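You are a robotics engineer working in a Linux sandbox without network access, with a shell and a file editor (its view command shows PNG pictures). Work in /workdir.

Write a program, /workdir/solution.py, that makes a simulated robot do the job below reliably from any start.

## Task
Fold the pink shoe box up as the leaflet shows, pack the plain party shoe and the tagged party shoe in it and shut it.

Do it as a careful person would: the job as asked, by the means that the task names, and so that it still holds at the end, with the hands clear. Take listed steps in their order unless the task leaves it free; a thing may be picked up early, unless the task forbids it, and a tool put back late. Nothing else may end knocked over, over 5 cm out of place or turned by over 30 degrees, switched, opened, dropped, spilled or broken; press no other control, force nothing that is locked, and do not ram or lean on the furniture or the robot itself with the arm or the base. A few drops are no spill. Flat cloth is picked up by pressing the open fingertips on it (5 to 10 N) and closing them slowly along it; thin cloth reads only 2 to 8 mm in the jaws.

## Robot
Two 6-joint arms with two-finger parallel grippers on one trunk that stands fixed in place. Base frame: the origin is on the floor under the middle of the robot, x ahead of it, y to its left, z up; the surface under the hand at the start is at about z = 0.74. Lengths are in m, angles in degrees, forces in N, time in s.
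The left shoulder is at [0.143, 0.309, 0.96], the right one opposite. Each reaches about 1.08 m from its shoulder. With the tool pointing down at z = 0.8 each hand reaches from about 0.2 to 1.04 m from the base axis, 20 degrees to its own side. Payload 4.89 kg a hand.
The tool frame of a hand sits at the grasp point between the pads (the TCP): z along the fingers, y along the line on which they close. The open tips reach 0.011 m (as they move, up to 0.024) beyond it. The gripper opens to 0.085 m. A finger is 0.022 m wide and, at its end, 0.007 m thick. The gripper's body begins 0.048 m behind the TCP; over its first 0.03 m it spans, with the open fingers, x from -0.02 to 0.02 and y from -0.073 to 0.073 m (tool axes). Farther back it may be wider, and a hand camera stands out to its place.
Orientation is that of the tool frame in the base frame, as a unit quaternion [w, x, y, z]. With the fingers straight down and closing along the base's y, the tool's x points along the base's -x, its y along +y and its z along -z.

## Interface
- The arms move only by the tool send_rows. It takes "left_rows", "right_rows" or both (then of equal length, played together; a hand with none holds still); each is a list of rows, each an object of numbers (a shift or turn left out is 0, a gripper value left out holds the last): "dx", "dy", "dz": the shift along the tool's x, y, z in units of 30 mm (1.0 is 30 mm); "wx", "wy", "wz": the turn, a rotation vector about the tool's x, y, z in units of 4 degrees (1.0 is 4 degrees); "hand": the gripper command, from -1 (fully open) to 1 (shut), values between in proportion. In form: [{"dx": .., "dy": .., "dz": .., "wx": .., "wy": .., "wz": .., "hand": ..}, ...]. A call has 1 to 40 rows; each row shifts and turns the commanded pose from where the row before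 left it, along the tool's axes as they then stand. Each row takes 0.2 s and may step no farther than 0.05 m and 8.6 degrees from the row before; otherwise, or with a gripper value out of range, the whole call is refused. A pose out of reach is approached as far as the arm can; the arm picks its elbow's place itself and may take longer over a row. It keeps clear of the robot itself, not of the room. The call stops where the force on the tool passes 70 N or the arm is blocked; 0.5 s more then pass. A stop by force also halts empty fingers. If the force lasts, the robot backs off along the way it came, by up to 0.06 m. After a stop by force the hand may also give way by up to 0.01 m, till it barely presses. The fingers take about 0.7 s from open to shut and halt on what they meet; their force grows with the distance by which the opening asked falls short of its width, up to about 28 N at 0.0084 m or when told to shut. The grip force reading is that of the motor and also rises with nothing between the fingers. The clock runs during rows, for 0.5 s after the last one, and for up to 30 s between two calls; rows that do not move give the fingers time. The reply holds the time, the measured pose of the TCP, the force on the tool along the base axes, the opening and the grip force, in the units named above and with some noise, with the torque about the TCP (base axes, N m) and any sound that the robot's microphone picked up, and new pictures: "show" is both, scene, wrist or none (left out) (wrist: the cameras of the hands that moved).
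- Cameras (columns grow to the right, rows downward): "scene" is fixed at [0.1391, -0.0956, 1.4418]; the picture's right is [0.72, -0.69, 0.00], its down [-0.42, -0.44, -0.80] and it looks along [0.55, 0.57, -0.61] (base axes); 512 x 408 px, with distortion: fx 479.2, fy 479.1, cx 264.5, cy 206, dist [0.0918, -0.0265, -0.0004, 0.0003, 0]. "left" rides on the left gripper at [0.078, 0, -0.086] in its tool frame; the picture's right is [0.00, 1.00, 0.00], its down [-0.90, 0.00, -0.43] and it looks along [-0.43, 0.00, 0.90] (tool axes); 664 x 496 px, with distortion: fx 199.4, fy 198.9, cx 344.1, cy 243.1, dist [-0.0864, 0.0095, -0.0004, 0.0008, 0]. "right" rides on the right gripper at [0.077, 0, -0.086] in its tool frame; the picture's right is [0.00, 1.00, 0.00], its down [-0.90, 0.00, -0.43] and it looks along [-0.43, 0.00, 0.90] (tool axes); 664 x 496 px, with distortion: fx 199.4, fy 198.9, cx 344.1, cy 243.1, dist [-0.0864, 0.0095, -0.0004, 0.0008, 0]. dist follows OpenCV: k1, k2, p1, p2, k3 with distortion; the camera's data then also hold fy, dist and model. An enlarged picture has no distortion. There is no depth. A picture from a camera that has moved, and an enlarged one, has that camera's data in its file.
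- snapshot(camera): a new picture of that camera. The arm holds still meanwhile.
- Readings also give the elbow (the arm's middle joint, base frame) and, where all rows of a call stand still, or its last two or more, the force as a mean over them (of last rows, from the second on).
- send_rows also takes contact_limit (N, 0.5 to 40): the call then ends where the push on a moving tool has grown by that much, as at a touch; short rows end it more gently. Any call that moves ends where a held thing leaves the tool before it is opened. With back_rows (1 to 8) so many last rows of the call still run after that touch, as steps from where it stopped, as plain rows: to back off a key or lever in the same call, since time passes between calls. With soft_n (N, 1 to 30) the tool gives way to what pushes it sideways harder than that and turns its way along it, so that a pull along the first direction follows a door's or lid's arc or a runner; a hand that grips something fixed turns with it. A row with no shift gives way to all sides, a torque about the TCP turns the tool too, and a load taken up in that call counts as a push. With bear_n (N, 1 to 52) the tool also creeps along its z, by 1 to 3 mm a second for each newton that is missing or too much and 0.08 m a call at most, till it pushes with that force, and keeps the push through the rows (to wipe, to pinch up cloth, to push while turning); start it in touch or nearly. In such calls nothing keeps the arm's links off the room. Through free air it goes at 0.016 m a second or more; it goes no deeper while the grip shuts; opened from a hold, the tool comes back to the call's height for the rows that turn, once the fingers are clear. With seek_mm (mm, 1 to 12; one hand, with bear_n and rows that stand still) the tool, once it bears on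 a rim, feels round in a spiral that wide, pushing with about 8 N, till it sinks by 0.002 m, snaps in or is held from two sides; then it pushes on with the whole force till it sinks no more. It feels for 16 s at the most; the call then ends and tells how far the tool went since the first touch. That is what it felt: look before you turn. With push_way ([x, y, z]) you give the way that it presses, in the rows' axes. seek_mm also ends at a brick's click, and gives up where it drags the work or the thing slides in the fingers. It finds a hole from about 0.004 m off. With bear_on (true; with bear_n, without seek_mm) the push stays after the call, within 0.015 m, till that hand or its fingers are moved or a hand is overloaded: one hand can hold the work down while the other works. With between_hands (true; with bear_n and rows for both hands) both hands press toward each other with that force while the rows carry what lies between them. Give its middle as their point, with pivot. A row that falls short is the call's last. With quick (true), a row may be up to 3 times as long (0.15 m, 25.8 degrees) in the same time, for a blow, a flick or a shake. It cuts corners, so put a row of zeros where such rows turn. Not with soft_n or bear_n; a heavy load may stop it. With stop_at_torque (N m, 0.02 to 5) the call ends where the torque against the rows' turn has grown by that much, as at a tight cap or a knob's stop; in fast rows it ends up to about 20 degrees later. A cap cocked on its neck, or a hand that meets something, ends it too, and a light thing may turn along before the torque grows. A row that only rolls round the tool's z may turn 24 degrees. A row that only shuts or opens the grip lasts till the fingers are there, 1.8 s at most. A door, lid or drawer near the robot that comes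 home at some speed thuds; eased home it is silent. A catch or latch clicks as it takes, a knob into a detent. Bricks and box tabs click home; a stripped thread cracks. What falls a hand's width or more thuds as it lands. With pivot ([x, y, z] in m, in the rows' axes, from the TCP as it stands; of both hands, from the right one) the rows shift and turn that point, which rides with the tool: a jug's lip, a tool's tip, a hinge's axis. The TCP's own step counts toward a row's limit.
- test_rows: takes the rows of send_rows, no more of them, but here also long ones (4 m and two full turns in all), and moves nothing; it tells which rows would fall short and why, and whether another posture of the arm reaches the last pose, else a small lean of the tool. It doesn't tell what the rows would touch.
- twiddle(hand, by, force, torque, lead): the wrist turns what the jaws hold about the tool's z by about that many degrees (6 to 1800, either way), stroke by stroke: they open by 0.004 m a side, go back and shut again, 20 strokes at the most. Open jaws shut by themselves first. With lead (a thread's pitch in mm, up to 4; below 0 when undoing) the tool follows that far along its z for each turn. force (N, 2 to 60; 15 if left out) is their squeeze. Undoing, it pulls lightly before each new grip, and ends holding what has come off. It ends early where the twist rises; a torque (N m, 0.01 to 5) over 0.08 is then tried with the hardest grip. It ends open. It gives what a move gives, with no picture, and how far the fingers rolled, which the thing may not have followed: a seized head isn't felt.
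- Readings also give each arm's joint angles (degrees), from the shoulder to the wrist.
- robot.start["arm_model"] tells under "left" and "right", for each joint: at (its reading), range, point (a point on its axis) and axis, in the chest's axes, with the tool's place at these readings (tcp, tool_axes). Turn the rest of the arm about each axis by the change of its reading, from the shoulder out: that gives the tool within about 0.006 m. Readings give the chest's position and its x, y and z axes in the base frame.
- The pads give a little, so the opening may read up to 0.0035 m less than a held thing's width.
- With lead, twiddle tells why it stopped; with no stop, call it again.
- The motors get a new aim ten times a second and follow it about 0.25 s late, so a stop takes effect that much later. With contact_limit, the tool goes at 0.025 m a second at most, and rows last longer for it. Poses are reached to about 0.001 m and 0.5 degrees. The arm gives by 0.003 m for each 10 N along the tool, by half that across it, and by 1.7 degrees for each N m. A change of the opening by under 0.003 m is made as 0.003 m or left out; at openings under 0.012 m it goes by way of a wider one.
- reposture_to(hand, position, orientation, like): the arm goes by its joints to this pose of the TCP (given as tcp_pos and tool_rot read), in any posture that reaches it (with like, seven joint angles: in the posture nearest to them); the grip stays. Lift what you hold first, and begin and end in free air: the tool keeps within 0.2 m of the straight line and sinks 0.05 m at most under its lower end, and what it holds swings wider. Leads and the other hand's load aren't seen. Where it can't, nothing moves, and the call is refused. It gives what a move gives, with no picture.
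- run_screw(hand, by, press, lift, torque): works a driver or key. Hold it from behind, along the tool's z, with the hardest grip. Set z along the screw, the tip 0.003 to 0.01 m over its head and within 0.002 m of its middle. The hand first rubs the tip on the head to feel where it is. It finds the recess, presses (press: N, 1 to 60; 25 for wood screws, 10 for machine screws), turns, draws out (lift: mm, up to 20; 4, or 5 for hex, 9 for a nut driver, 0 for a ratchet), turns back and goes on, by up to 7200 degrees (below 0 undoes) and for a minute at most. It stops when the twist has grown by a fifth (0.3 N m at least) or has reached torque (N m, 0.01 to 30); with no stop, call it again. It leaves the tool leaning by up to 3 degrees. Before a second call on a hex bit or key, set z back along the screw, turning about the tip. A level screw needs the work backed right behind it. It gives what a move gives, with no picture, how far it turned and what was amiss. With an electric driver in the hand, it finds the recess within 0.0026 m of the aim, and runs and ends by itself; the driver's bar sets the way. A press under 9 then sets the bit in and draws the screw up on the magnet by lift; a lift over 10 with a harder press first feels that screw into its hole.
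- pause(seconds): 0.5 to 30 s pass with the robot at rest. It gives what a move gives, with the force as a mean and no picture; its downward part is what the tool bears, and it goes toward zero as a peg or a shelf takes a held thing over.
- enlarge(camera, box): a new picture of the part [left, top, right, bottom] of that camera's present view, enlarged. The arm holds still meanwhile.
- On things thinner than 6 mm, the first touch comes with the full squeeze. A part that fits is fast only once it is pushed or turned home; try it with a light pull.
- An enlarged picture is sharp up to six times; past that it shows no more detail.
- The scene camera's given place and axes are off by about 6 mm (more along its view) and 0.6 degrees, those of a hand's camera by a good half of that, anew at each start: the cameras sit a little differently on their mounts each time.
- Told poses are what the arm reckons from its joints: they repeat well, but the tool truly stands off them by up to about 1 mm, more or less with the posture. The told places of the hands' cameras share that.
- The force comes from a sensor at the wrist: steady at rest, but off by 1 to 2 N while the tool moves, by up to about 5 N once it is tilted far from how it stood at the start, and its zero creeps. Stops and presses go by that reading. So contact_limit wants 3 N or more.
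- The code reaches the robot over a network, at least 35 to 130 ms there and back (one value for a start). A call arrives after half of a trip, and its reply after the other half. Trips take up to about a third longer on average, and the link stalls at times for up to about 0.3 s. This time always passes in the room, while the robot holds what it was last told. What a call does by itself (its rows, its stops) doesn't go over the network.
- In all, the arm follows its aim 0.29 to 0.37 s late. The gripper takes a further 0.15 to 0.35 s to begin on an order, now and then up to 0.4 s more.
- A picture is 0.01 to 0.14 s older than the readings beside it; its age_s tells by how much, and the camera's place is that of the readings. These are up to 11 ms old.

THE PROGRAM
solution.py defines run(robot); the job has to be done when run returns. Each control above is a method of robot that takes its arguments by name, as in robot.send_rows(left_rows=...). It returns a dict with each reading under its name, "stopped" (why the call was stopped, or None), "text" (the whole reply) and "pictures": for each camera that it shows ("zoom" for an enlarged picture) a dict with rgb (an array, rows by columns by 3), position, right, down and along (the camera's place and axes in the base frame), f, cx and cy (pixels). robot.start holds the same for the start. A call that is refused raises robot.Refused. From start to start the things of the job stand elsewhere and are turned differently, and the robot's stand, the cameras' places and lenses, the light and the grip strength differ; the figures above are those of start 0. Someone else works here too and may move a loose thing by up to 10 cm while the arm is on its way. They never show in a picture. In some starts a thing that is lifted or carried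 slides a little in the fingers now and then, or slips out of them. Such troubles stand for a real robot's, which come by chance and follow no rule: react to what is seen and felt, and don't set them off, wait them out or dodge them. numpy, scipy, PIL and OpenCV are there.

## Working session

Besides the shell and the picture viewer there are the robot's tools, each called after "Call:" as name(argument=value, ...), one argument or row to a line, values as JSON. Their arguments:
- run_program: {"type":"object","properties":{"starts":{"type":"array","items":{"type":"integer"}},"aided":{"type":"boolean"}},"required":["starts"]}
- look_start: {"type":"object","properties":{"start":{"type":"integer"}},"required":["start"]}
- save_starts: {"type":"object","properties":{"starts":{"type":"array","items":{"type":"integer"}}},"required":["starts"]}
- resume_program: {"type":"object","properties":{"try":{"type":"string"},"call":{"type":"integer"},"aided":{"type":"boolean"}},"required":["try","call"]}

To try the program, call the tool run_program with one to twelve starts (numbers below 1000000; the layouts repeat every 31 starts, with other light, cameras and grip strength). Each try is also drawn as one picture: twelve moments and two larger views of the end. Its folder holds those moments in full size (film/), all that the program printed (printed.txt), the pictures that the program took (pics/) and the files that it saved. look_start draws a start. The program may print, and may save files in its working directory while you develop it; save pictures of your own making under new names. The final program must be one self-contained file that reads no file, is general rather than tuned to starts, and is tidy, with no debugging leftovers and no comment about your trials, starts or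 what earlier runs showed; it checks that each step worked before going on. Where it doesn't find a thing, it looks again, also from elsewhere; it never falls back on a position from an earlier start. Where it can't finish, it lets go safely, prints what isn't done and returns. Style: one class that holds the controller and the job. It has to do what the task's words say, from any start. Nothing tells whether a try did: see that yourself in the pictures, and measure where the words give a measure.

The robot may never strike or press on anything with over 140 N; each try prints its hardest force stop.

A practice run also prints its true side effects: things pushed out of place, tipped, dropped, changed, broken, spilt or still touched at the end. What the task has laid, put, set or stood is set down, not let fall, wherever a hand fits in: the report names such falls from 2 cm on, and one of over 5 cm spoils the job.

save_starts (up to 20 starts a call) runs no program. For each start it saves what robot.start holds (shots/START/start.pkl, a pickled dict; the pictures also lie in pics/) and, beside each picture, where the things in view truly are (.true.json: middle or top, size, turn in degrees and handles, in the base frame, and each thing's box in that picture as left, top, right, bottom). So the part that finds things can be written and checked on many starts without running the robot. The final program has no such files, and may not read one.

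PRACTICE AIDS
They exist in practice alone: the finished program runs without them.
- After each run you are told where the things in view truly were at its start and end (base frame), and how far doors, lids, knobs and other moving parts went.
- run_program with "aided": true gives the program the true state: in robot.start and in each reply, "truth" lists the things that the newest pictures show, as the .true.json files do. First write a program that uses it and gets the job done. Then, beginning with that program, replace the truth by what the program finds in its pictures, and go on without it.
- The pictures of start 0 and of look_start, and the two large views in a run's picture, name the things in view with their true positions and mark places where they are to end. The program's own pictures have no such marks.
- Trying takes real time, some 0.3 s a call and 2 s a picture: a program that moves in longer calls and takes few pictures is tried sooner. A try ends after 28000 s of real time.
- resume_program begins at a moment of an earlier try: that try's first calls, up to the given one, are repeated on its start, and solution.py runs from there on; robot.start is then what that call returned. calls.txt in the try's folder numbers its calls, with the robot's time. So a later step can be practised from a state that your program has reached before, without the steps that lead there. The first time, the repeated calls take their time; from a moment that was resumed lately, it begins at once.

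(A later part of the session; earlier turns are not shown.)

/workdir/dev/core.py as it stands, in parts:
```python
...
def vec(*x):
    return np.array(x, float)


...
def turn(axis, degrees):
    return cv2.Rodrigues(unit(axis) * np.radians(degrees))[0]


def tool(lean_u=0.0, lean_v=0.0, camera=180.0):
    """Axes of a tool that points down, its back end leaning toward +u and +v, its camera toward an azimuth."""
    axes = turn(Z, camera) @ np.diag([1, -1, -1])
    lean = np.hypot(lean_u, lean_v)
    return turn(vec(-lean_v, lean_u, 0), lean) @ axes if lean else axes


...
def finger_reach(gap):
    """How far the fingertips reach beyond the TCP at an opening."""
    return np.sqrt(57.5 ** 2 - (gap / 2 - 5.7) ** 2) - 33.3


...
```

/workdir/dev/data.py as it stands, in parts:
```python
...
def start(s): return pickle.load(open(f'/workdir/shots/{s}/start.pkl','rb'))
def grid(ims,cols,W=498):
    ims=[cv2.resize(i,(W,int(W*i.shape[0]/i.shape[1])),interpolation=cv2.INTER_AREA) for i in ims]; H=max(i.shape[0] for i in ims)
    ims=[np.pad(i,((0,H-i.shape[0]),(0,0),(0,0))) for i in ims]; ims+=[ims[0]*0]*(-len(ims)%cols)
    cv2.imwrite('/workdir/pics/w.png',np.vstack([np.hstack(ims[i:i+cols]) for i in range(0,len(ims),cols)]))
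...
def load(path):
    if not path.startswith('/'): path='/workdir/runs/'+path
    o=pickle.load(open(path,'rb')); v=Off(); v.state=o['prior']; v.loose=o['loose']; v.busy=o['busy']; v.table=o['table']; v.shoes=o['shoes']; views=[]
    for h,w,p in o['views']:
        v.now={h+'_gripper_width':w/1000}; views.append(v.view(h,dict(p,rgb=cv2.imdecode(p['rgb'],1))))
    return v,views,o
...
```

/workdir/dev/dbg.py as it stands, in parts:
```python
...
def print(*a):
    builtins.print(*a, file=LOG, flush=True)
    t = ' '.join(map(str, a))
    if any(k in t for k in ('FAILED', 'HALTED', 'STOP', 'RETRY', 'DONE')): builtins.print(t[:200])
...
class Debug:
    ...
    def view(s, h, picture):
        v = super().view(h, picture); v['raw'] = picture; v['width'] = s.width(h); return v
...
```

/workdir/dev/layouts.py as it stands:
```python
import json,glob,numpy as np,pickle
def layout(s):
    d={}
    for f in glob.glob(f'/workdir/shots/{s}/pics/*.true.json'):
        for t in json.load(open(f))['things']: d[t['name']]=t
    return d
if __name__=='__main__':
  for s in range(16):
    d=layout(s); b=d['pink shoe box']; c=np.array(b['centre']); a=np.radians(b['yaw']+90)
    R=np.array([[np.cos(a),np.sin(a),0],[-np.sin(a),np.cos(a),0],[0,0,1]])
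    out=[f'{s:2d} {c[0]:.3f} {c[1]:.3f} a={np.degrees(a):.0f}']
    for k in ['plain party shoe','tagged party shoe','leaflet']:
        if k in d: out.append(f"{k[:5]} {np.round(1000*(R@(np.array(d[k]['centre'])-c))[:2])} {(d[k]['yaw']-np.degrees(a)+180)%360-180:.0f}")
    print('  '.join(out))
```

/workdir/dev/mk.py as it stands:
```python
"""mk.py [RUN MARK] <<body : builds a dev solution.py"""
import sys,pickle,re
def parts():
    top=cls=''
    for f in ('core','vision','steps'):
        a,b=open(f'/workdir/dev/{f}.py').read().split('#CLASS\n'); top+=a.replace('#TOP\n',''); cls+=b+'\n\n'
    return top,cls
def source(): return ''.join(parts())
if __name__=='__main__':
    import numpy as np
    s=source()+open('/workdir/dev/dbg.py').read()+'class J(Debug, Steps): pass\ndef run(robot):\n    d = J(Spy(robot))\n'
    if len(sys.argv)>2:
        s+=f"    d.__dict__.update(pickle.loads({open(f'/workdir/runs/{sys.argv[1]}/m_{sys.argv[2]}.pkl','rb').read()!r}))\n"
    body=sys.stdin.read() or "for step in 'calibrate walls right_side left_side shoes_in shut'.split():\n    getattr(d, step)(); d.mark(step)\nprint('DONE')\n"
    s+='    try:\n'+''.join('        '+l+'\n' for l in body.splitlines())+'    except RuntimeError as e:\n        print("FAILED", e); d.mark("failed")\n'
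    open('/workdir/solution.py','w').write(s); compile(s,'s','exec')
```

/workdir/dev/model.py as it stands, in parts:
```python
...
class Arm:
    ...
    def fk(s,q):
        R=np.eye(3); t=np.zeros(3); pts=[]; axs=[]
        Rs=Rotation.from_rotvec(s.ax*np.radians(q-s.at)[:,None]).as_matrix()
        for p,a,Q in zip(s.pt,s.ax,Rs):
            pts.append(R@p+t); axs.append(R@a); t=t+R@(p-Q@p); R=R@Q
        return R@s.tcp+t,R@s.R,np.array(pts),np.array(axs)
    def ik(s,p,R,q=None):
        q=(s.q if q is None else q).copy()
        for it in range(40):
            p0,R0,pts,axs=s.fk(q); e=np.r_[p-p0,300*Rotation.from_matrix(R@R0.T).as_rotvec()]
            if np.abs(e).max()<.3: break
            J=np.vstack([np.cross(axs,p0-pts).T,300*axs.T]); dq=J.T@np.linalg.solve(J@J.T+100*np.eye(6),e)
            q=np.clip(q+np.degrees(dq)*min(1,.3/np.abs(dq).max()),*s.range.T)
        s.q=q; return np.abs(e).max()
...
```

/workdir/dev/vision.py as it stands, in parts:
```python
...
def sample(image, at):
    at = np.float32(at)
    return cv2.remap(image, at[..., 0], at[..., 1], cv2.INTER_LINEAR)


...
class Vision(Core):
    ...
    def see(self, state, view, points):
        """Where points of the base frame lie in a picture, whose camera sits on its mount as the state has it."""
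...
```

```bash
cd /workdir; cat dev/model.py; cat dev/t10.py; cat runs/061_start2/log.txt; ls runs/061_start2/film
```

```text
"offline clearance and reach model"
import sys,pickle,json,numpy as np,cv2
sys.path.insert(0,'/workdir/dev')
from core import *
np.set_printoptions(precision=1, suppress=True, linewidth=220)
def frame(z,x):
    z=unit(z); x=unit(x-z*(x@z)); return np.column_stack([x,np.cross(z,x),z])
def boxpts(c,h,R=np.eye(3),d=5):
    ax=[np.linspace(-x,x,max(2,int(np.ceil(2*x/d))+1)) for x in h]
    P=np.stack(np.meshgrid(*ax,indexing='ij'),-1).reshape(-1,3)
    P=P[(np.abs(np.abs(P)-h)<1e-6).any(1)]
    return P@R.T+c
def bar(a,b,hx,r):
    a,b=vec(0,*a),vec(0,*b); R=frame(b-a,U); return boxpts((a+b)/2,vec(hx,r,np.linalg.norm(b-a)/2+r*.7),R)
def cyl(r,z0,z1):
    a=np.arange(0,360,12); return np.array([[r*cos(x),r*sin(x),z] for x in a for z in np.arange(z0,z1+1,8)])
def gripper(gap):
    "points in the tool frame (TCP origin), by part"
    t=finger_reach(gap); g=gap/2; parts={}
    jz=t-44; ang=np.degrees(np.arcsin((g-5.7)/57.5)); a=39.8-ang
    el=vec(30.6+31.5*cos(a)+3.76*sin(a),-83.8+31.5*sin(a)-3.76*cos(a))
    f=boxpts(vec(0,g+3,t-18.7),vec(11,3,18.7),d=3); f2=boxpts(vec(0,g+7,t-30),vec(8,5,10),d=3)
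    link=np.vstack([bar((g+7,jz),(g+25.7,jz-7),13.5,6.5),bar((g+25.7,jz-7),el,13.5,7),bar(el,(30.6,-83.8),6,7),bar((12.7,-77.3),(g+7,jz),19.5,6)])
    m=vec(1,-1,1)
    parts['finger+']=np.vstack([f,f2]); parts['finger-']=np.vstack([f,f2])*m
    parts['link']=np.vstack([link,link*m])
    parts['body']=np.vstack([cyl(38,-142,-90),boxpts(vec(0,0,-78),vec(30,37,12),d=8)])
    parts['cam']=np.vstack([boxpts(vec(85,0,-101),vec(15,15,13),turn(V,-25.5)),boxpts(vec(57,0,-113),vec(22,5,5),turn(V,-25))])
    parts['plug']=boxpts(vec(-49,0,-108),vec(13,18,22))
    parts['wrist']=cyl(42,-290,-145)
    return parts
SHAPES={'wall':[(0,-105),(63,-105),(63,105),(0,105)],'ear':[(0,2),(60,2),(64,6),(64,44),(40,57),(0,60.5)],
 'outer':[(0,-70.5),(63,-70.5),(63,70.5),(0,70.5)],'top':[(0,-67),(6.7,-67),(6.7,67),(0,67)],'inner':[(0,-67),(60,-63.5),(60,63.5),(0,67)],
 'lid':[(0,-97),(134.5,-97),(134.5,97),(0,97)],'wing':[(0,0),(15,4),(29,15),(42,33),(53,58),(53,108),(0,126)],
 'tuck':[(0,-92),(37,-92),(51,-86),(57,-72),(57,72),(51,86),(37,92),(0,92)],'base':[(-69,-108),(69,-108),(69,108),(-69,108)]}
def panels(a):
    "name -> (origin, outward direction, direction along the crease, polygon)"
    g=lambda k:a.get(k,0); out={'base':(1.3*Z,U,V,SHAPES['base'])}
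    def fold(o,d,n,ang): return o,cos(ang)*d+sin(ang)*n,cos(ang)*n-sin(ang)*d
    for nm,e in(('F',-1),('B',1)):
        o,d,n=fold(vec(69*e,0,1.3),e*U,Z,g(nm+'W')); out[nm+'W']=(o,d,V,SHAPES['wall'])
        for sn,s in(('L',1),('R',-1)):
            o2,d2,_=fold(o+105*s*V,s*V,n,g(sn+nm+'E')); out[sn+nm+'E']=(o2,d2,d,SHAPES['ear'])
    o,d,n=fold(o+63*d,d,n,g('L')); out['L']=(o,d,V,SHAPES['lid'])
    o2,d2,_=fold(o+134.5*d,d,n,g('T')); out['T']=(o2,d2,V,SHAPES['tuck'])
    for sn,s in(('L',1),('R',-1)):
        o2,d2,_=fold(o+97*s*V,s*V,n,g(sn+'LW')); out[sn+'LW']=(o2,d2,d,SHAPES['wing'])
        o2,d2,n2=fold(vec(0,108.3*s,1.3),s*V,Z,g(sn+'OW')); out[sn+'OW']=(o2,d2,U,SHAPES['outer'])
        o2,d2,n2=fold(o2+63.2*d2,d2,n2,g(sn+'WT')); out[sn+'WT']=(o2,d2,U,SHAPES['top'])
        o2,d2,n2=fold(o2+6.7*d2,d2,n2,g(sn+'IW')); out[sn+'IW']=(o2,d2,U,SHAPES['inner'])
    return out
def dist(P,panel):
    o,d,c,poly=panel; q=P-o; x=np.stack([q@d,q@c],1); h=np.abs(q@np.cross(d,c))-1.3
    poly=np.array(poly,float); e=np.roll(poly,-1,0)-poly
    rel=x[:,None]-poly; t=np.clip((rel*e).sum(-1)/(e*e).sum(-1),0,1); dd=np.linalg.norm(rel-t[...,None]*e,axis=-1).min(1)
    cr=e[:,0]*rel[...,1]-e[:,1]*rel[...,0]; dd[(cr>=0).all(1)|(cr<=0).all(1)]=0
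    return np.hypot(dd,np.maximum(h,0))
_g={}
def clear(tip,R,gap,angles,limit=12):
    if round(gap) not in _g: _g[round(gap)]=gripper(gap)
    tcp=np.asarray(tip,float)-R[:,2]*finger_reach(gap); out={}
    pan=panels(angles)
    for k,P in _g[round(gap)].items():
        P=P@R.T+tcp
        if P[:,2].min()<limit: out[k+':table']=P[:,2].min()
        for n,p in pan.items():
            d=dist(P,p).min()
            if d<limit: out[k+':'+n]=d
    return out
def sweep(items,limit=12):
    best={}
    for i,it in enumerate(items):
        for k,v in clear(*it,limit=limit).items():
            if k not in best or v<best[k][0]: best[k]=(v,i)
    return ' '.join(f'{k}={v:.0f}@{i}' for k,(v,i) in sorted(best.items(),key=lambda kv:kv[1]))
class Arm:
    def __init__(s,h,start=None):
        st=start or pickle.load(open('/workdir/shots/10/start.pkl','rb')); m=st['arm_model'][h]; i=[0,1,3,4,5,6]; c=1000*vec(*st['chest position'])
        s.at=np.array(m['at'])[i]; s.range=np.array(m['range'])[i]; s.pt=1000*np.array(m['point'])[i]+c; s.ax=np.array([unit(m['axis'][k]) for k in i])
        s.tcp=1000*np.array(m['tcp'])+c; s.R=quat2(st[h+'_tool_rot']); s.q=s.at.copy()
    def fk(s,q):
        R=np.eye(3); t=np.zeros(3); pts=[]; axs=[]
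        Rs=Rotation.from_rotvec(s.ax*np.radians(q-s.at)[:,None]).as_matrix()
        for p,a,Q in zip(s.pt,s.ax,Rs):
            pts.append(R@p+t); axs.append(R@a); t=t+R@(p-Q@p); R=R@Q
        return R@s.tcp+t,R@s.R,np.array(pts),np.array(axs)
    def ik(s,p,R,q=None):
        q=(s.q if q is None else q).copy()
        for it in range(40):
            p0,R0,pts,axs=s.fk(q); e=np.r_[p-p0,300*Rotation.from_matrix(R@R0.T).as_rotvec()]
            if np.abs(e).max()<.3: break
            J=np.vstack([np.cross(axs,p0-pts).T,300*axs.T]); dq=J.T@np.linalg.solve(J@J.T+100*np.eye(6),e)
            q=np.clip(q+np.degrees(dq)*min(1,.3/np.abs(dq).max()),*s.range.T)
        s.q=q; return np.abs(e).max()
    def capsules(s,q=None):
        p,R,pts,ax=s.fk(s.q if q is None else q); b,sh,el,w1,w2,fl=pts; a=ax[1]; side=np.sign((el-sh)@a)
        e0=el-a*((el-sh)@a); wc=fl-R[:,2]*100
        return [(sh,e0,58),(e0,el,62),(el,w1,45),(w1-a*side*-40,w2,48),(w2,wc,45),(wc-R[:,2]*40,fl+R[:,2]*60,45),(p-R[:,2]*70-R[:,1]*45,p-R[:,2]*70+R[:,1]*45,22),(p-R[:,2]*100,p-R[:,2]*100+R[:,0]*85,22),(p-R[:,2]*50,p+R[:,2]*15,14)]
def quat2(q): return Rotation.from_quat([q[1],q[2],q[3],q[0]]).as_matrix()
def capdist(A,B):
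    t=np.linspace(0,1,12)[:,None]; best=1e9
    for a0,a1,ra in A:
        for b0,b1,rb in B:
            best=min(best,np.linalg.norm((a0+t*(a1-a0))[:,None]-(b0+t*(b1-b0))[None],axis=-1).min()-ra-rb)
    return best
if __name__=='__main__':
    ims=[]
    for f,(gap,cam) in zip(('002','005','008'),((0,180),(0,110),(40,250))):
        c={k:np.array(v) for k,v in json.load(open(f'/workdir/runs/013_start10/pics/{f}_zoom.json')).items()}; im=cv2.imread(f'/workdir/runs/013_start10/pics/{f}_zoom.png')
        B=turn(Z,-36); R=B@tool(0,0,cam); tcp=vec(659,-12,860)-R[:,2]*finger_reach(gap); im=cv2.resize(im,None,fx=2,fy=2)
        for k,P in gripper(gap).items():
            if k=='wrist': continue
            m=cv2.convexHull((2*project(c,P@R.T+tcp)).astype(np.int32)); cv2.polylines(im,[m],True,(0,255,0),1)
        ims.append(im[200:850,250:950])
    cv2.imwrite('/workdir/pics/fit.png',np.hstack(ims))
from model import *
A=dict(FW=90,BW=90,**{s+k:90 for s in 'LR' for k in ('FE','BE','OW','WT','IW')})
for lean in (0,6,10):
  for z in (18,21):
    print(lean,z)
    for g in (0,20,40,64):
        R=tool(lean,0,90); tip=vec(-52+g/2,0,z-g/2*sin(lean))
        print('   ',g,sweep([(tip,R,g,A)],limit=10))
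[3] look 521/578 min0.84 d[0.5 0.2] ERR[0.6 1.1] 0.1
   H base[-1. 10. 69.] LIW[  0. 211.  13.]1.5 FW[-72.  21. 105.]79.3 BW[100.   7.  60.]0.0 RLW[ 200. -111.   88.]0.2 TF[293.   2.  43.]0.0 w2.6
[9] HALTED |l [-72 55 94] F[-0 -0 -0] w2.6 |r [ 287 -118 60] F[ 2 3 -1] w0.0 STOP in row 8 (right hand): the arm was blocked (forearm on something outside); the commanded pose is now the measured one
FAILED stopped in row 8 (right hand): the arm was blocked (forearm on something outside); the commanded pose is now the measured one
=== failed [9] t=131
00_113s.png
01_113s.png
02_121s.png
03_121s.png
04_121s.png
05_128s.png
06_128s.png
07_128s.png
08_128s.png
09_128s.png
10_131s.png
11_131s.png
```

View /workdir/runs/061_start2/film.png

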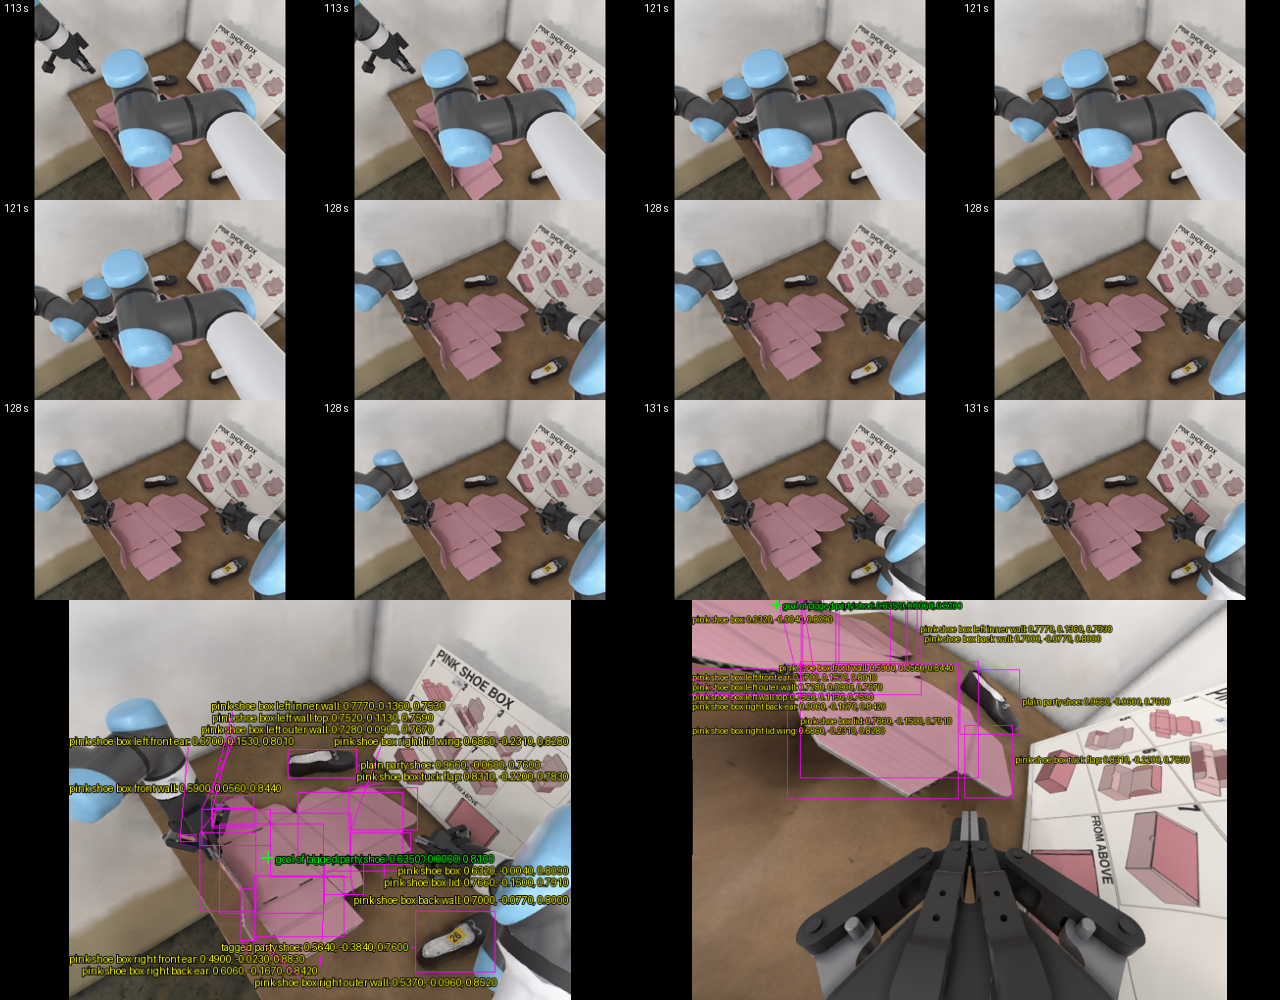

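```bash
cd /workdir/dev; cat > t11.py <<'EOF'
from model import *
B=turn(Z,-46); O=vec(626,-10,740)
def go(arm,tip,R):
    R=B@R; p=O+B@np.array(tip,float)-R[:,2]*finger_reach(0); e=arm.ik(p,R); return e
for lu,lv in ((0,-60),(0,-55),(0,-50),(0,-45),(-15,-55),(-15,-50),(10,-55)):
  for z in (60,48,30):
    a=Arm('right')
    for k in np.linspace(0,1,8): e=go(a,(120+165*k,-130,190+(z-190)*k),tool(lu*k,-35+(lv+35)*k,150-30*k))
    p,R,pts,ax=a.fk(a.q)
    print(lu,lv,z,round(e,1),a.q,'w1',(pts[3]-O)@B,'w2',(pts[4]-O)@B,'el',(pts[2]-O)@B)
EOF
python3 t11.py
```

```text
0 -60 60 0.0 [-20.5  46.6 118.7 202.   38.7 103.7] w1 [ 267.3 -509.5  133. ] w2 [ 212.6 -394.9  133. ] el [ 177.2 -552.5  512.1]
0 -60 48 0.0 [-20.5  48.4 118.2 203.4  38.7 103.7] w1 [ 267.3 -509.5  121. ] w2 [ 212.6 -394.9  121. ] el [ 185.3 -548.6  502.3]
0 -60 30 0.0 [-20.5  51.1 117.5 205.3  38.7 103.7] w1 [ 267.3 -509.5  103. ] w2 [ 212.5 -394.9  103. ] el [ 196.9 -543.1  487.2]
0 -55 60 0.0 [-19.2  43.1 118.6 194.6  43.1 101.4] w1 [ 267.2 -499.2  158.2] w2 [ 209.8 -385.8  158.2] el [ 157.5 -554.6  530.4]
0 -55 48 0.0 [-19.2  44.8 118.3 196.   43.1 101.4] w1 [ 267.2 -499.2  146.2] w2 [ 209.8 -385.8  146.2] el [ 165.9 -550.4  521.4]
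0 -55 30 0.0 [-19.2  47.5 117.7 198.1  43.1 101.4] w1 [ 267.2 -499.2  128.2] w2 [ 209.8 -385.8  128.2] el [ 178.  -544.3  507.3]
0 -50 60 0.0 [-17.7  40.1 118.  187.5  47.6  99.9] w1 [ 268.3 -486.9  181.7] w2 [ 208.1 -375.   181.7] el [ 139.3 -556.2  545.3]
0 -50 48 0.0 [-17.7  41.8 117.8 189.   47.6  99.9] w1 [ 268.3 -486.9  169.7] w2 [ 208.1 -375.   169.7] el [ 147.7 -551.7  537. ]
0 -50 30 0.0 [-17.7  44.4 117.4 191.2  47.6  99.9] w1 [ 268.3 -486.9  151.7] w2 [ 208.1 -375.   151.7] el [ 160.  -545.   523.9]
0 -45 60 0.0 [-16.2  37.6 116.8 180.8  52.2  99. ] w1 [ 270.2 -472.9  203.4] w2 [ 207.1 -362.6  203.4] el [ 123.1 -557.   556.9]
0 -45 48 0.0 [-16.2  39.2 116.7 182.4  52.2  99. ] w1 [ 270.2 -472.9  191.4] w2 [ 207.1 -362.6  191.4] el [ 131.4 -552.3  549.3]
0 -45 30 0.0 [-16.2  41.7 116.4 184.6  52.2  99. ] w1 [ 270.2 -472.9  173.4] w2 [ 207.1 -362.6  173.4] el [ 143.6 -545.3  537.3]
-15 -55 60 0.0 [-15.5  46.2 121.8 215.8  54.2 106.8] w1 [ 232.8 -488.8  130.6] w2 [ 168.3 -379.3  130.6] el [ 162.6 -530.1  514. ]
-15 -55 48 0.0 [-15.5  48.1 121.3 217.2  54.2 106.8] w1 [ 232.8 -488.8  118.6] w2 [ 168.3 -379.3  118.6] el [ 170.6 -525.3  503.9]
-15 -55 30 0.0 [-15.5  50.9 120.5 219.2  54.2 106.8] w1 [ 232.8 -488.8  100.6] w2 [ 168.3 -379.3  100.6] el [ 182.2 -518.5  488.1]
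-15 -50 60 0.0 [-13.9  42.9 121.7 208.8  58.7 105. ] w1 [ 231.1 -477.1  153.2] w2 [ 163.7 -369.5  153.2] el [ 143.2 -532.2  531.2]
-15 -50 48 0.0 [-13.9  44.8 121.4 210.3  58.7 105. ] w1 [ 231.1 -477.1  141.2] w2 [ 163.7 -369.5  141.2] el [ 151.5 -527.   521.8]
-15 -50 30 0.0 [-13.9  47.5 120.7 212.4  58.7 105. ] w1 [ 231.1 -477.1  123.2] w2 [ 163.7 -369.5  123.2] el [ 163.5 -519.4  507. ]
10 -55 60 0.0 [-21.   42.  115.3 178.   36.8  95.4] w1 [ 293.1 -501.5  173.8] w2 [ 239.4 -386.4  173.8] el [ 156.6 -565.2  535.7]
10 -55 48 0.0 [-21.   43.7 115.1 179.4  36.8  95.4] w1 [ 293.1 -501.5  161.8] w2 [ 239.4 -386.4  161.8] el [ 164.7 -561.3  527.3]
10 -55 30 0.0 [-21.   46.2 114.6 181.5  36.8  95.4] w1 [ 293.1 -501.5  143.8] w2 [ 239.4 -386.4  143.8] el [ 176.7 -555.8  514.1]
```

```bash
cd /workdir; python3 - <<'EOF'
import cv2,numpy as np,pickle
a=cv2.imread('runs/061_start2/film/08_128s.png'); b=cv2.imread('runs/061_start2/film/11_131s.png'); print(a.shape)
cv2.imwrite('pics/w.png',cv2.resize(np.hstack([a,b]),None,fx=1.4,fy=1.4))
print(pickle.load(open('runs/057_start2/m_x.pkl','rb'))['table'])
EOF
cat runs/061_start2/calls.txt | cut -c1-300; grep -n "" runs/060_start2/calls.txt | cut -c1-300 | tail -8; python3 -c "
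import pickle; s=pickle.load(open('/workdir/shots/2/start.pkl','rb')); print(s['arm_model']['right'])"
```

```text
(400, 640, 3)
{'angle': np.float64(-45.7631829747337), 'front': np.float64(-180.0), 'back': np.float64(488.0), 'left': np.float64(460.0), 'right': np.float64(-384.0), 'origin': array([628.45486038, -84.11254046, 740.        ]), 'axes': array([[ 0.69762563,  0.71646248,  0.        ],
       [-0.71646248,  0.69762563,  0.        ],
       [ 0.        ,  0.        ,  1.        ]])}
1 3.6 s send_rows
2 3.6 s snapshot
3 3.8 s snapshot
4 7.7 s send_rows
5 7.8 s snapshot
6 11.1 s send_rows
7 11.1 s snapshot
8 14.4 s send_rows
9 14.5 s snapshot
10 18.8 s send_rows
11 21.0 s send_rows
12 21.1 s snapshot
13 24.4 s send_rows
14 24.4 s snapshot
15 27.7 s send_rows
16 27.8 s snapshot
17 31.9 s send_rows
18 37.7 s send_rows
19 37.8 s snapshot
20 37.9 s snapshot
21 39.5 s send_rows
22 40.3 s send_rows
23 42.6 s send_rows
24 45.5 s send_rows
25 47.3 s send_rows
26 50.0 s send_rows
27 51.4 s send_rows
28 56.8 s send_rows
29 60.4 s pause
30 63.0 s send_rows
31 66.5 s send_rows
32 72.3 s send_rows
33 74.2 s send_rows
34 86.7 s pause
35 90.2 s send_rows
36 91.6 s send_rows
37 95.0 s send_rows
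38 95.1 s snapshot
39 95.2 s snapshot
40 100.0 s send_rows
41 100.0 s snapshot
42 100.1 s snapshot
43 102.1 s send_rows
44 104.2 s send_rows
45 107.0 s send_rows
46 108.4 s send_rows
47 109.7 s send_rows
48 113.1 s send_rows
49 113.2 s snapshot
50 113.3 s snapshot
51 116.7 s send_rows
52 116.8 s snapshot
53 116.9 s snapshot
54 118.8 s send_rows
55 121.0 s send_rows
56 124.5 s send_rows
57 127.9 s send_rows
58 128.0 s snapshot
59 130.9 s send_rows
55:55 121.1 s send_rows
56:56 124.3 s send_rows
57:57 127.8 s send_rows
58:58 127.8 s snapshot
59:59 130.2 s send_rows
60:60 130.3 s snapshot
61:61 133.6 s send_rows
62:62 133.6 s snapshot
{'at': [-7.35, 9.7, 0.0, 92.01, 101.79, 89.94, -7.35], 'range': [[-170.0, 170.0], [-95.0, 112.0], [0.0, 0.0], [2.0, 164.0], [-66.0, 273.0], [-170.0, 170.0], [-175.0, 175.0]], 'point': [[0.06, -0.42, 0.0], [0.0777, -0.2831, 0.0], [0.0777, -0.2831, 0.0], [0.1319, -0.4222, 0.4189], [0.5126, -0.4714, 0.3393], [0.5289, -0.3454, 0.3393], [0.6282, -0.3581, 0.2395]], 'axis': [[0.0, 0.0, 1.0], [0.128, 0.9918, 0.0], [0.0, 0.0, 0.0], [0.128, 0.9918, 0.0], [-0.128, -0.9918, 0.0], [-0.9918, 0.128, -0.0013], [0.0014, 0.0009, -1.0]], 'slides': [False, False, False, False, False, False, False], 'tcp': [0.6284, -0.358, 0.0974], 'tool_axes': [[-1.0, 0.0001, -0.0014], [0.0001, 1.0, 0.0009], [0.0014, 0.0009, -1.0]]}
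```

View /workdir/pics/w.png

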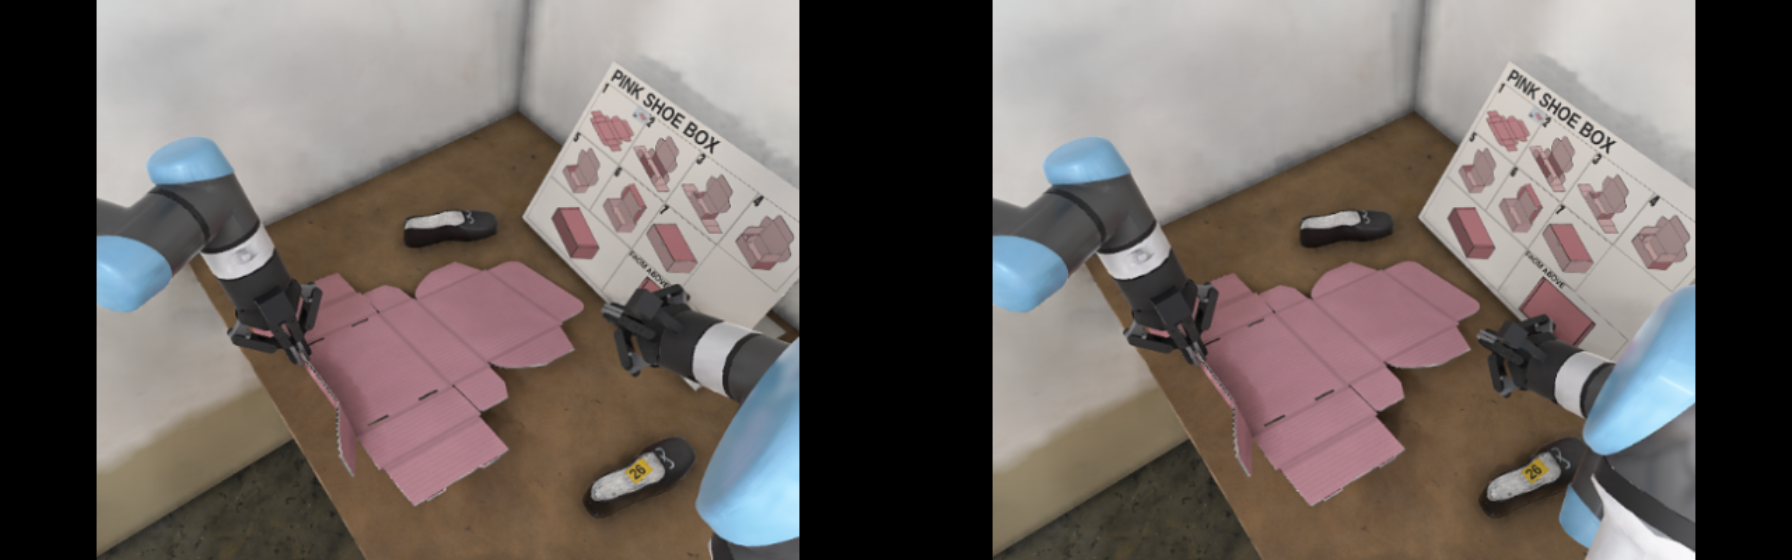

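```bash
cd /workdir/dev; python3 - <<'EOF'
from data import *
v,views,o=load('057_start2/b_017.pkl')
s=start(2)
ims=[w['rgb'][:,:,::-1] for w in views if w['hand']=='right']+[s['pictures']['right']['rgb'][:,:,::-1],s['pictures']['scene']['rgb'][:,:,::-1]]
grid(ims,3,560)
EOF
```

```text
(no output)
```

View /workdir/pics/w.png

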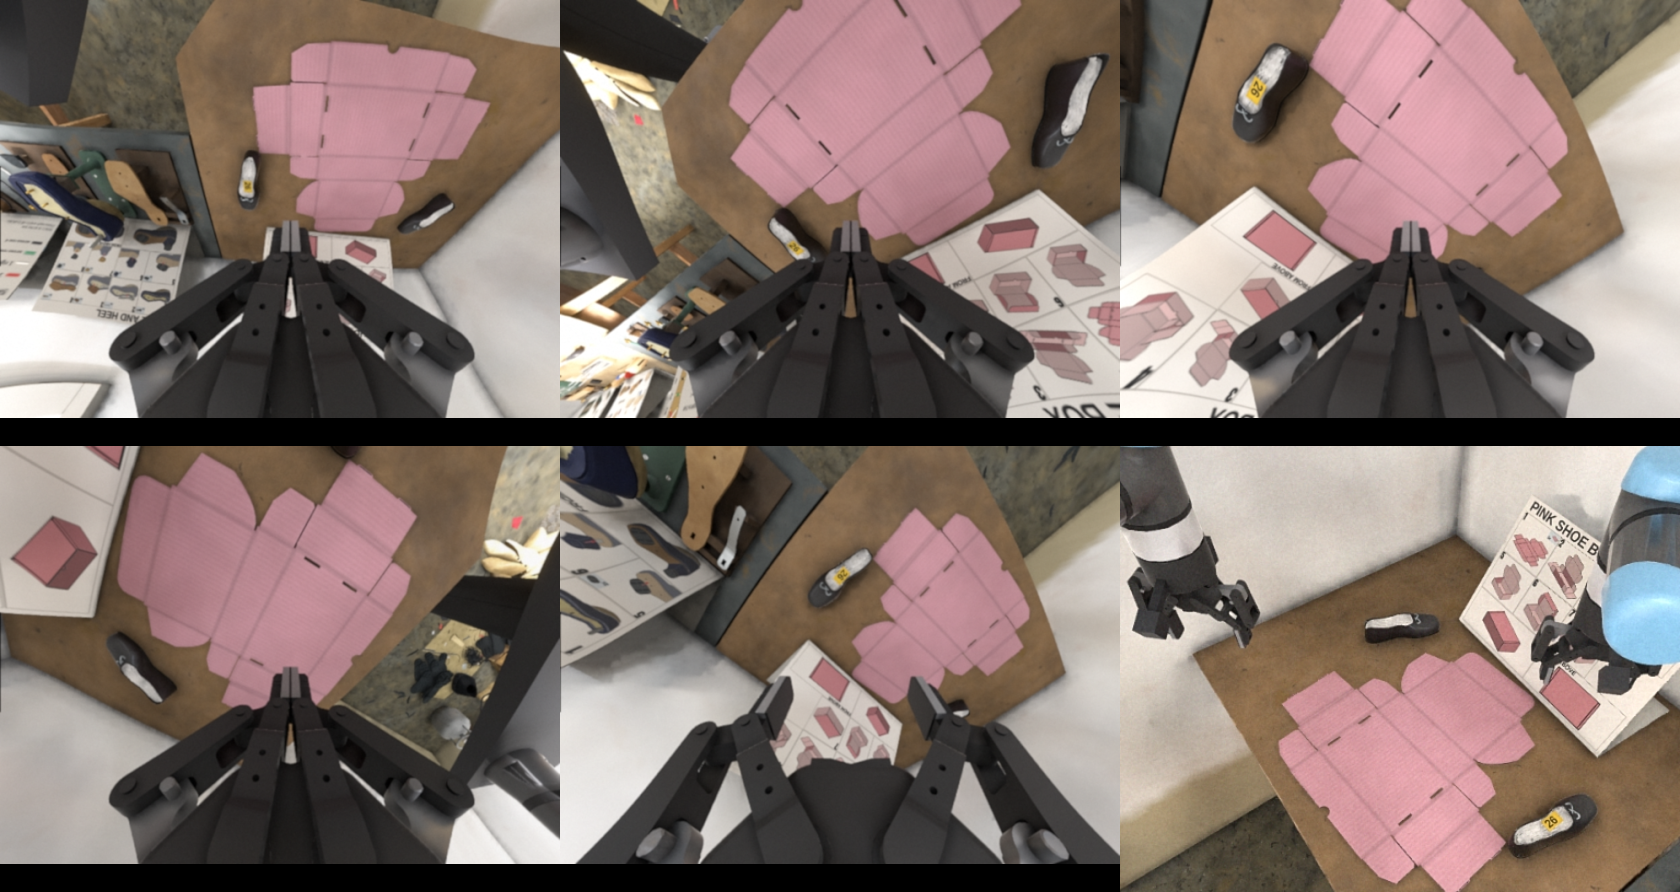

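```bash
cd /workdir/dev; python3 - <<'EOF'
import json,glob
for s in (0,2):
  for f in sorted(glob.glob(f'/workdir/shots/{s}/pics/*true.json')):
    t=json.load(open(f)); t=t['things'] if isinstance(t,dict) else t
    print(s,f[-25:],[x['name'] for x in t if 'pink' not in x['name']])
EOF
python3 - <<'EOF'
from data import *
ims=[]
B=turn(Z,-45); O=vec(630,-10,740)
for run in ('057_start1','057_start2','057_start3','057_start4'):
    v,views,o=load(run+'/b_017.pkl'); st=o['state']
    s=start(int(run[-1])); v.now={'right_gripper_width':.085}; w0=v.view('right',s['pictures']['right'])
    for w in (views[1],w0):
        uu,vv=np.meshgrid(np.arange(-200,560,1.5),np.arange(-200,-900,-1.5),indexing='xy')
        P=np.dstack([uu,vv,0*uu])@B.T+O
        im=sample(np.ascontiguousarray(w['rgb'][:,:,::-1]),v.see(st,w,P))
        for g in range(-200,560,100): cv2.line(im,(int((g+200)/1.5),0),(int((g+200)/1.5),999),(0,255,0),1); cv2.putText(im,str(g),(int((g+200)/1.5),12),0,.4,(0,255,255))
        for g in range(-200,-900,-100): cv2.line(im,(0,int((-200-g)/1.5)),(999,int((-200-g)/1.5)),(0,255,0),1); cv2.putText(im,str(g),(0,int((-200-g)/1.5)),0,.4,(0,255,255))
        ims.append(im)
    print(run,(views[1]['position']*1000-O)@B,(w0['position']*1000-O)@B)
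grid(ims,4,450)
EOF
```

```text
0 0/pics/000_left.true.json ['plain party shoe', 'tagged party shoe', 'leather sole', 'unsoled court shoe', 'sole rest', 'steel shank']
0 /pics/000_right.true.json ['plain party shoe', 'tagged party shoe', 'leather sole', 'unsoled court shoe', 'sole rest', 'steel shank']
0 /pics/000_scene.true.json ['plain party shoe', 'tagged party shoe', 'leather sole', 'unsoled court shoe', 'sole rest', 'steel shank']
2 2/pics/000_left.true.json ['plain party shoe', 'tagged party shoe', 'leaflet']
2 /pics/000_right.true.json ['plain party shoe', 'tagged party shoe', 'leaflet']
2 /pics/000_scene.true.json ['plain party shoe', 'tagged party shoe', 'leaflet']
057_start1 [  81.9 -218.6  362.9] [ 180.4 -287.2  363.3]
057_start2 [ -17.4 -231.2  362.4] [ 190.6 -301.5  403.3]
057_start3 [-170.8 -115.3  362.8] [ 230.2 -269.1  318.1]
057_start4 [ -49.9 -274.   362.2] [ 100.1 -359.8  422.8]
```

View /workdir/pics/w.png

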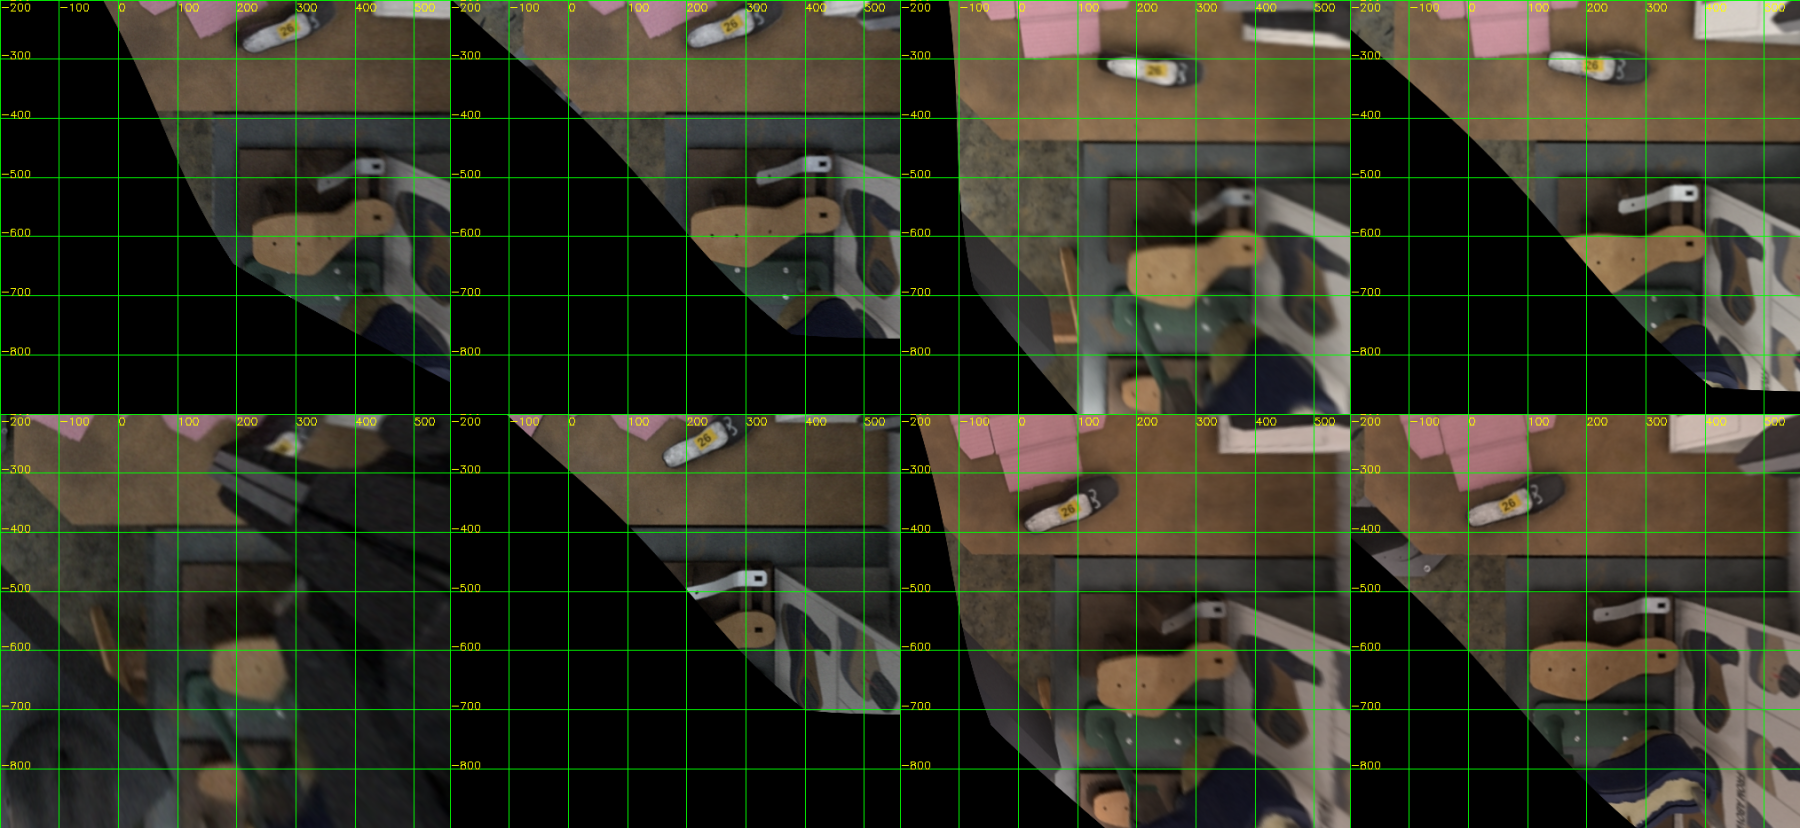

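```bash
cd /workdir/dev; python3 - <<'EOF'
import json,glob
t=json.load(open('/workdir/shots/0/pics/000_right.true.json')); t=t['things'] if isinstance(t,dict) else t
for x in t:
    if 'pink' not in x['name'] or x['name']=='pink shoe box': print(x)
EOF
cat layouts.py
```

```text
{'name': 'pink shoe box', 'centre': [0.549, 0.478, 0.741], 'size': [0.216, 0.138, 0.003], 'yaw': -88.0, 'tilt': 0, 'foot_top_z': [0.74, 0.743], 'box': [501, 147, 613, 223]}
{'name': 'plain party shoe', 'centre': [0.742, 0.73, 0.76], 'size': [0.167, 0.06, 0.04], 'yaw': 25.0, 'tilt': 0, 'foot_top_z': [0.74, 0.78], 'box': [590, 238, 631, 290]}
{'name': 'tagged party shoe', 'centre': [0.647, 0.184, 0.76], 'size': [0.167, 0.06, 0.04], 'yaw': 17.0, 'tilt': 0, 'foot_top_z': [0.74, 0.78], 'box': [406, 192, 438, 266]}
{'name': 'leather sole', 'centre': [0.775, -0.055, 0.782], 'size': [0.237, 0.084, 0.044], 'yaw': 180.0, 'tilt': 0, 'foot_top_z': [0.76, 0.804], 'box': [290, 246, 330, 320]}
{'name': 'unsoled court shoe', 'centre': [0.775, -0.179, 0.83], 'size': [0.237, 0.083, 0.132], 'yaw': -180.0, 'tilt': 0, 'foot_top_z': [0.764, 0.896], 'box': [208, 262, 276, 355]}
{'name': 'sole rest', 'centre': [0.775, -0.03, 0.77], 'size': [0.24, 0.14, 0.06], 'yaw': -180.0, 'tilt': 0, 'foot_top_z': [0.74, 0.8], 'box': [291, 234, 355, 318]}
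{'name': 'steel shank', 'centre': [0.815, 0.023, 0.779], 'size': [0.131, 0.025, 0.039], 'yaw': 180.0, 'tilt': 0, 'foot_top_z': [0.76, 0.799], 'box': [342, 284, 352, 317]}
import json,glob,numpy as np,pickle
def layout(s):
    d={}
    for f in glob.glob(f'/workdir/shots/{s}/pics/*.true.json'):
        for t in json.load(open(f))['things']: d[t['name']]=t
    return d
if __name__=='__main__':
  for s in range(16):
    d=layout(s); b=d['pink shoe box']; c=np.array(b['centre']); a=np.radians(b['yaw']+90)
    R=np.array([[np.cos(a),np.sin(a),0],[-np.sin(a),np.cos(a),0],[0,0,1]])
    out=[f'{s:2d} {c[0]:.3f} {c[1]:.3f} a={np.degrees(a):.0f}']
    for k in ['plain party shoe','tagged party shoe','leaflet']:
        if k in d: out.append(f"{k[:5]} {np.round(1000*(R@(np.array(d[k]['centre'])-c))[:2])} {(d[k]['yaw']-np.degrees(a)+180)%360-180:.0f}")
    print('  '.join(out))
```

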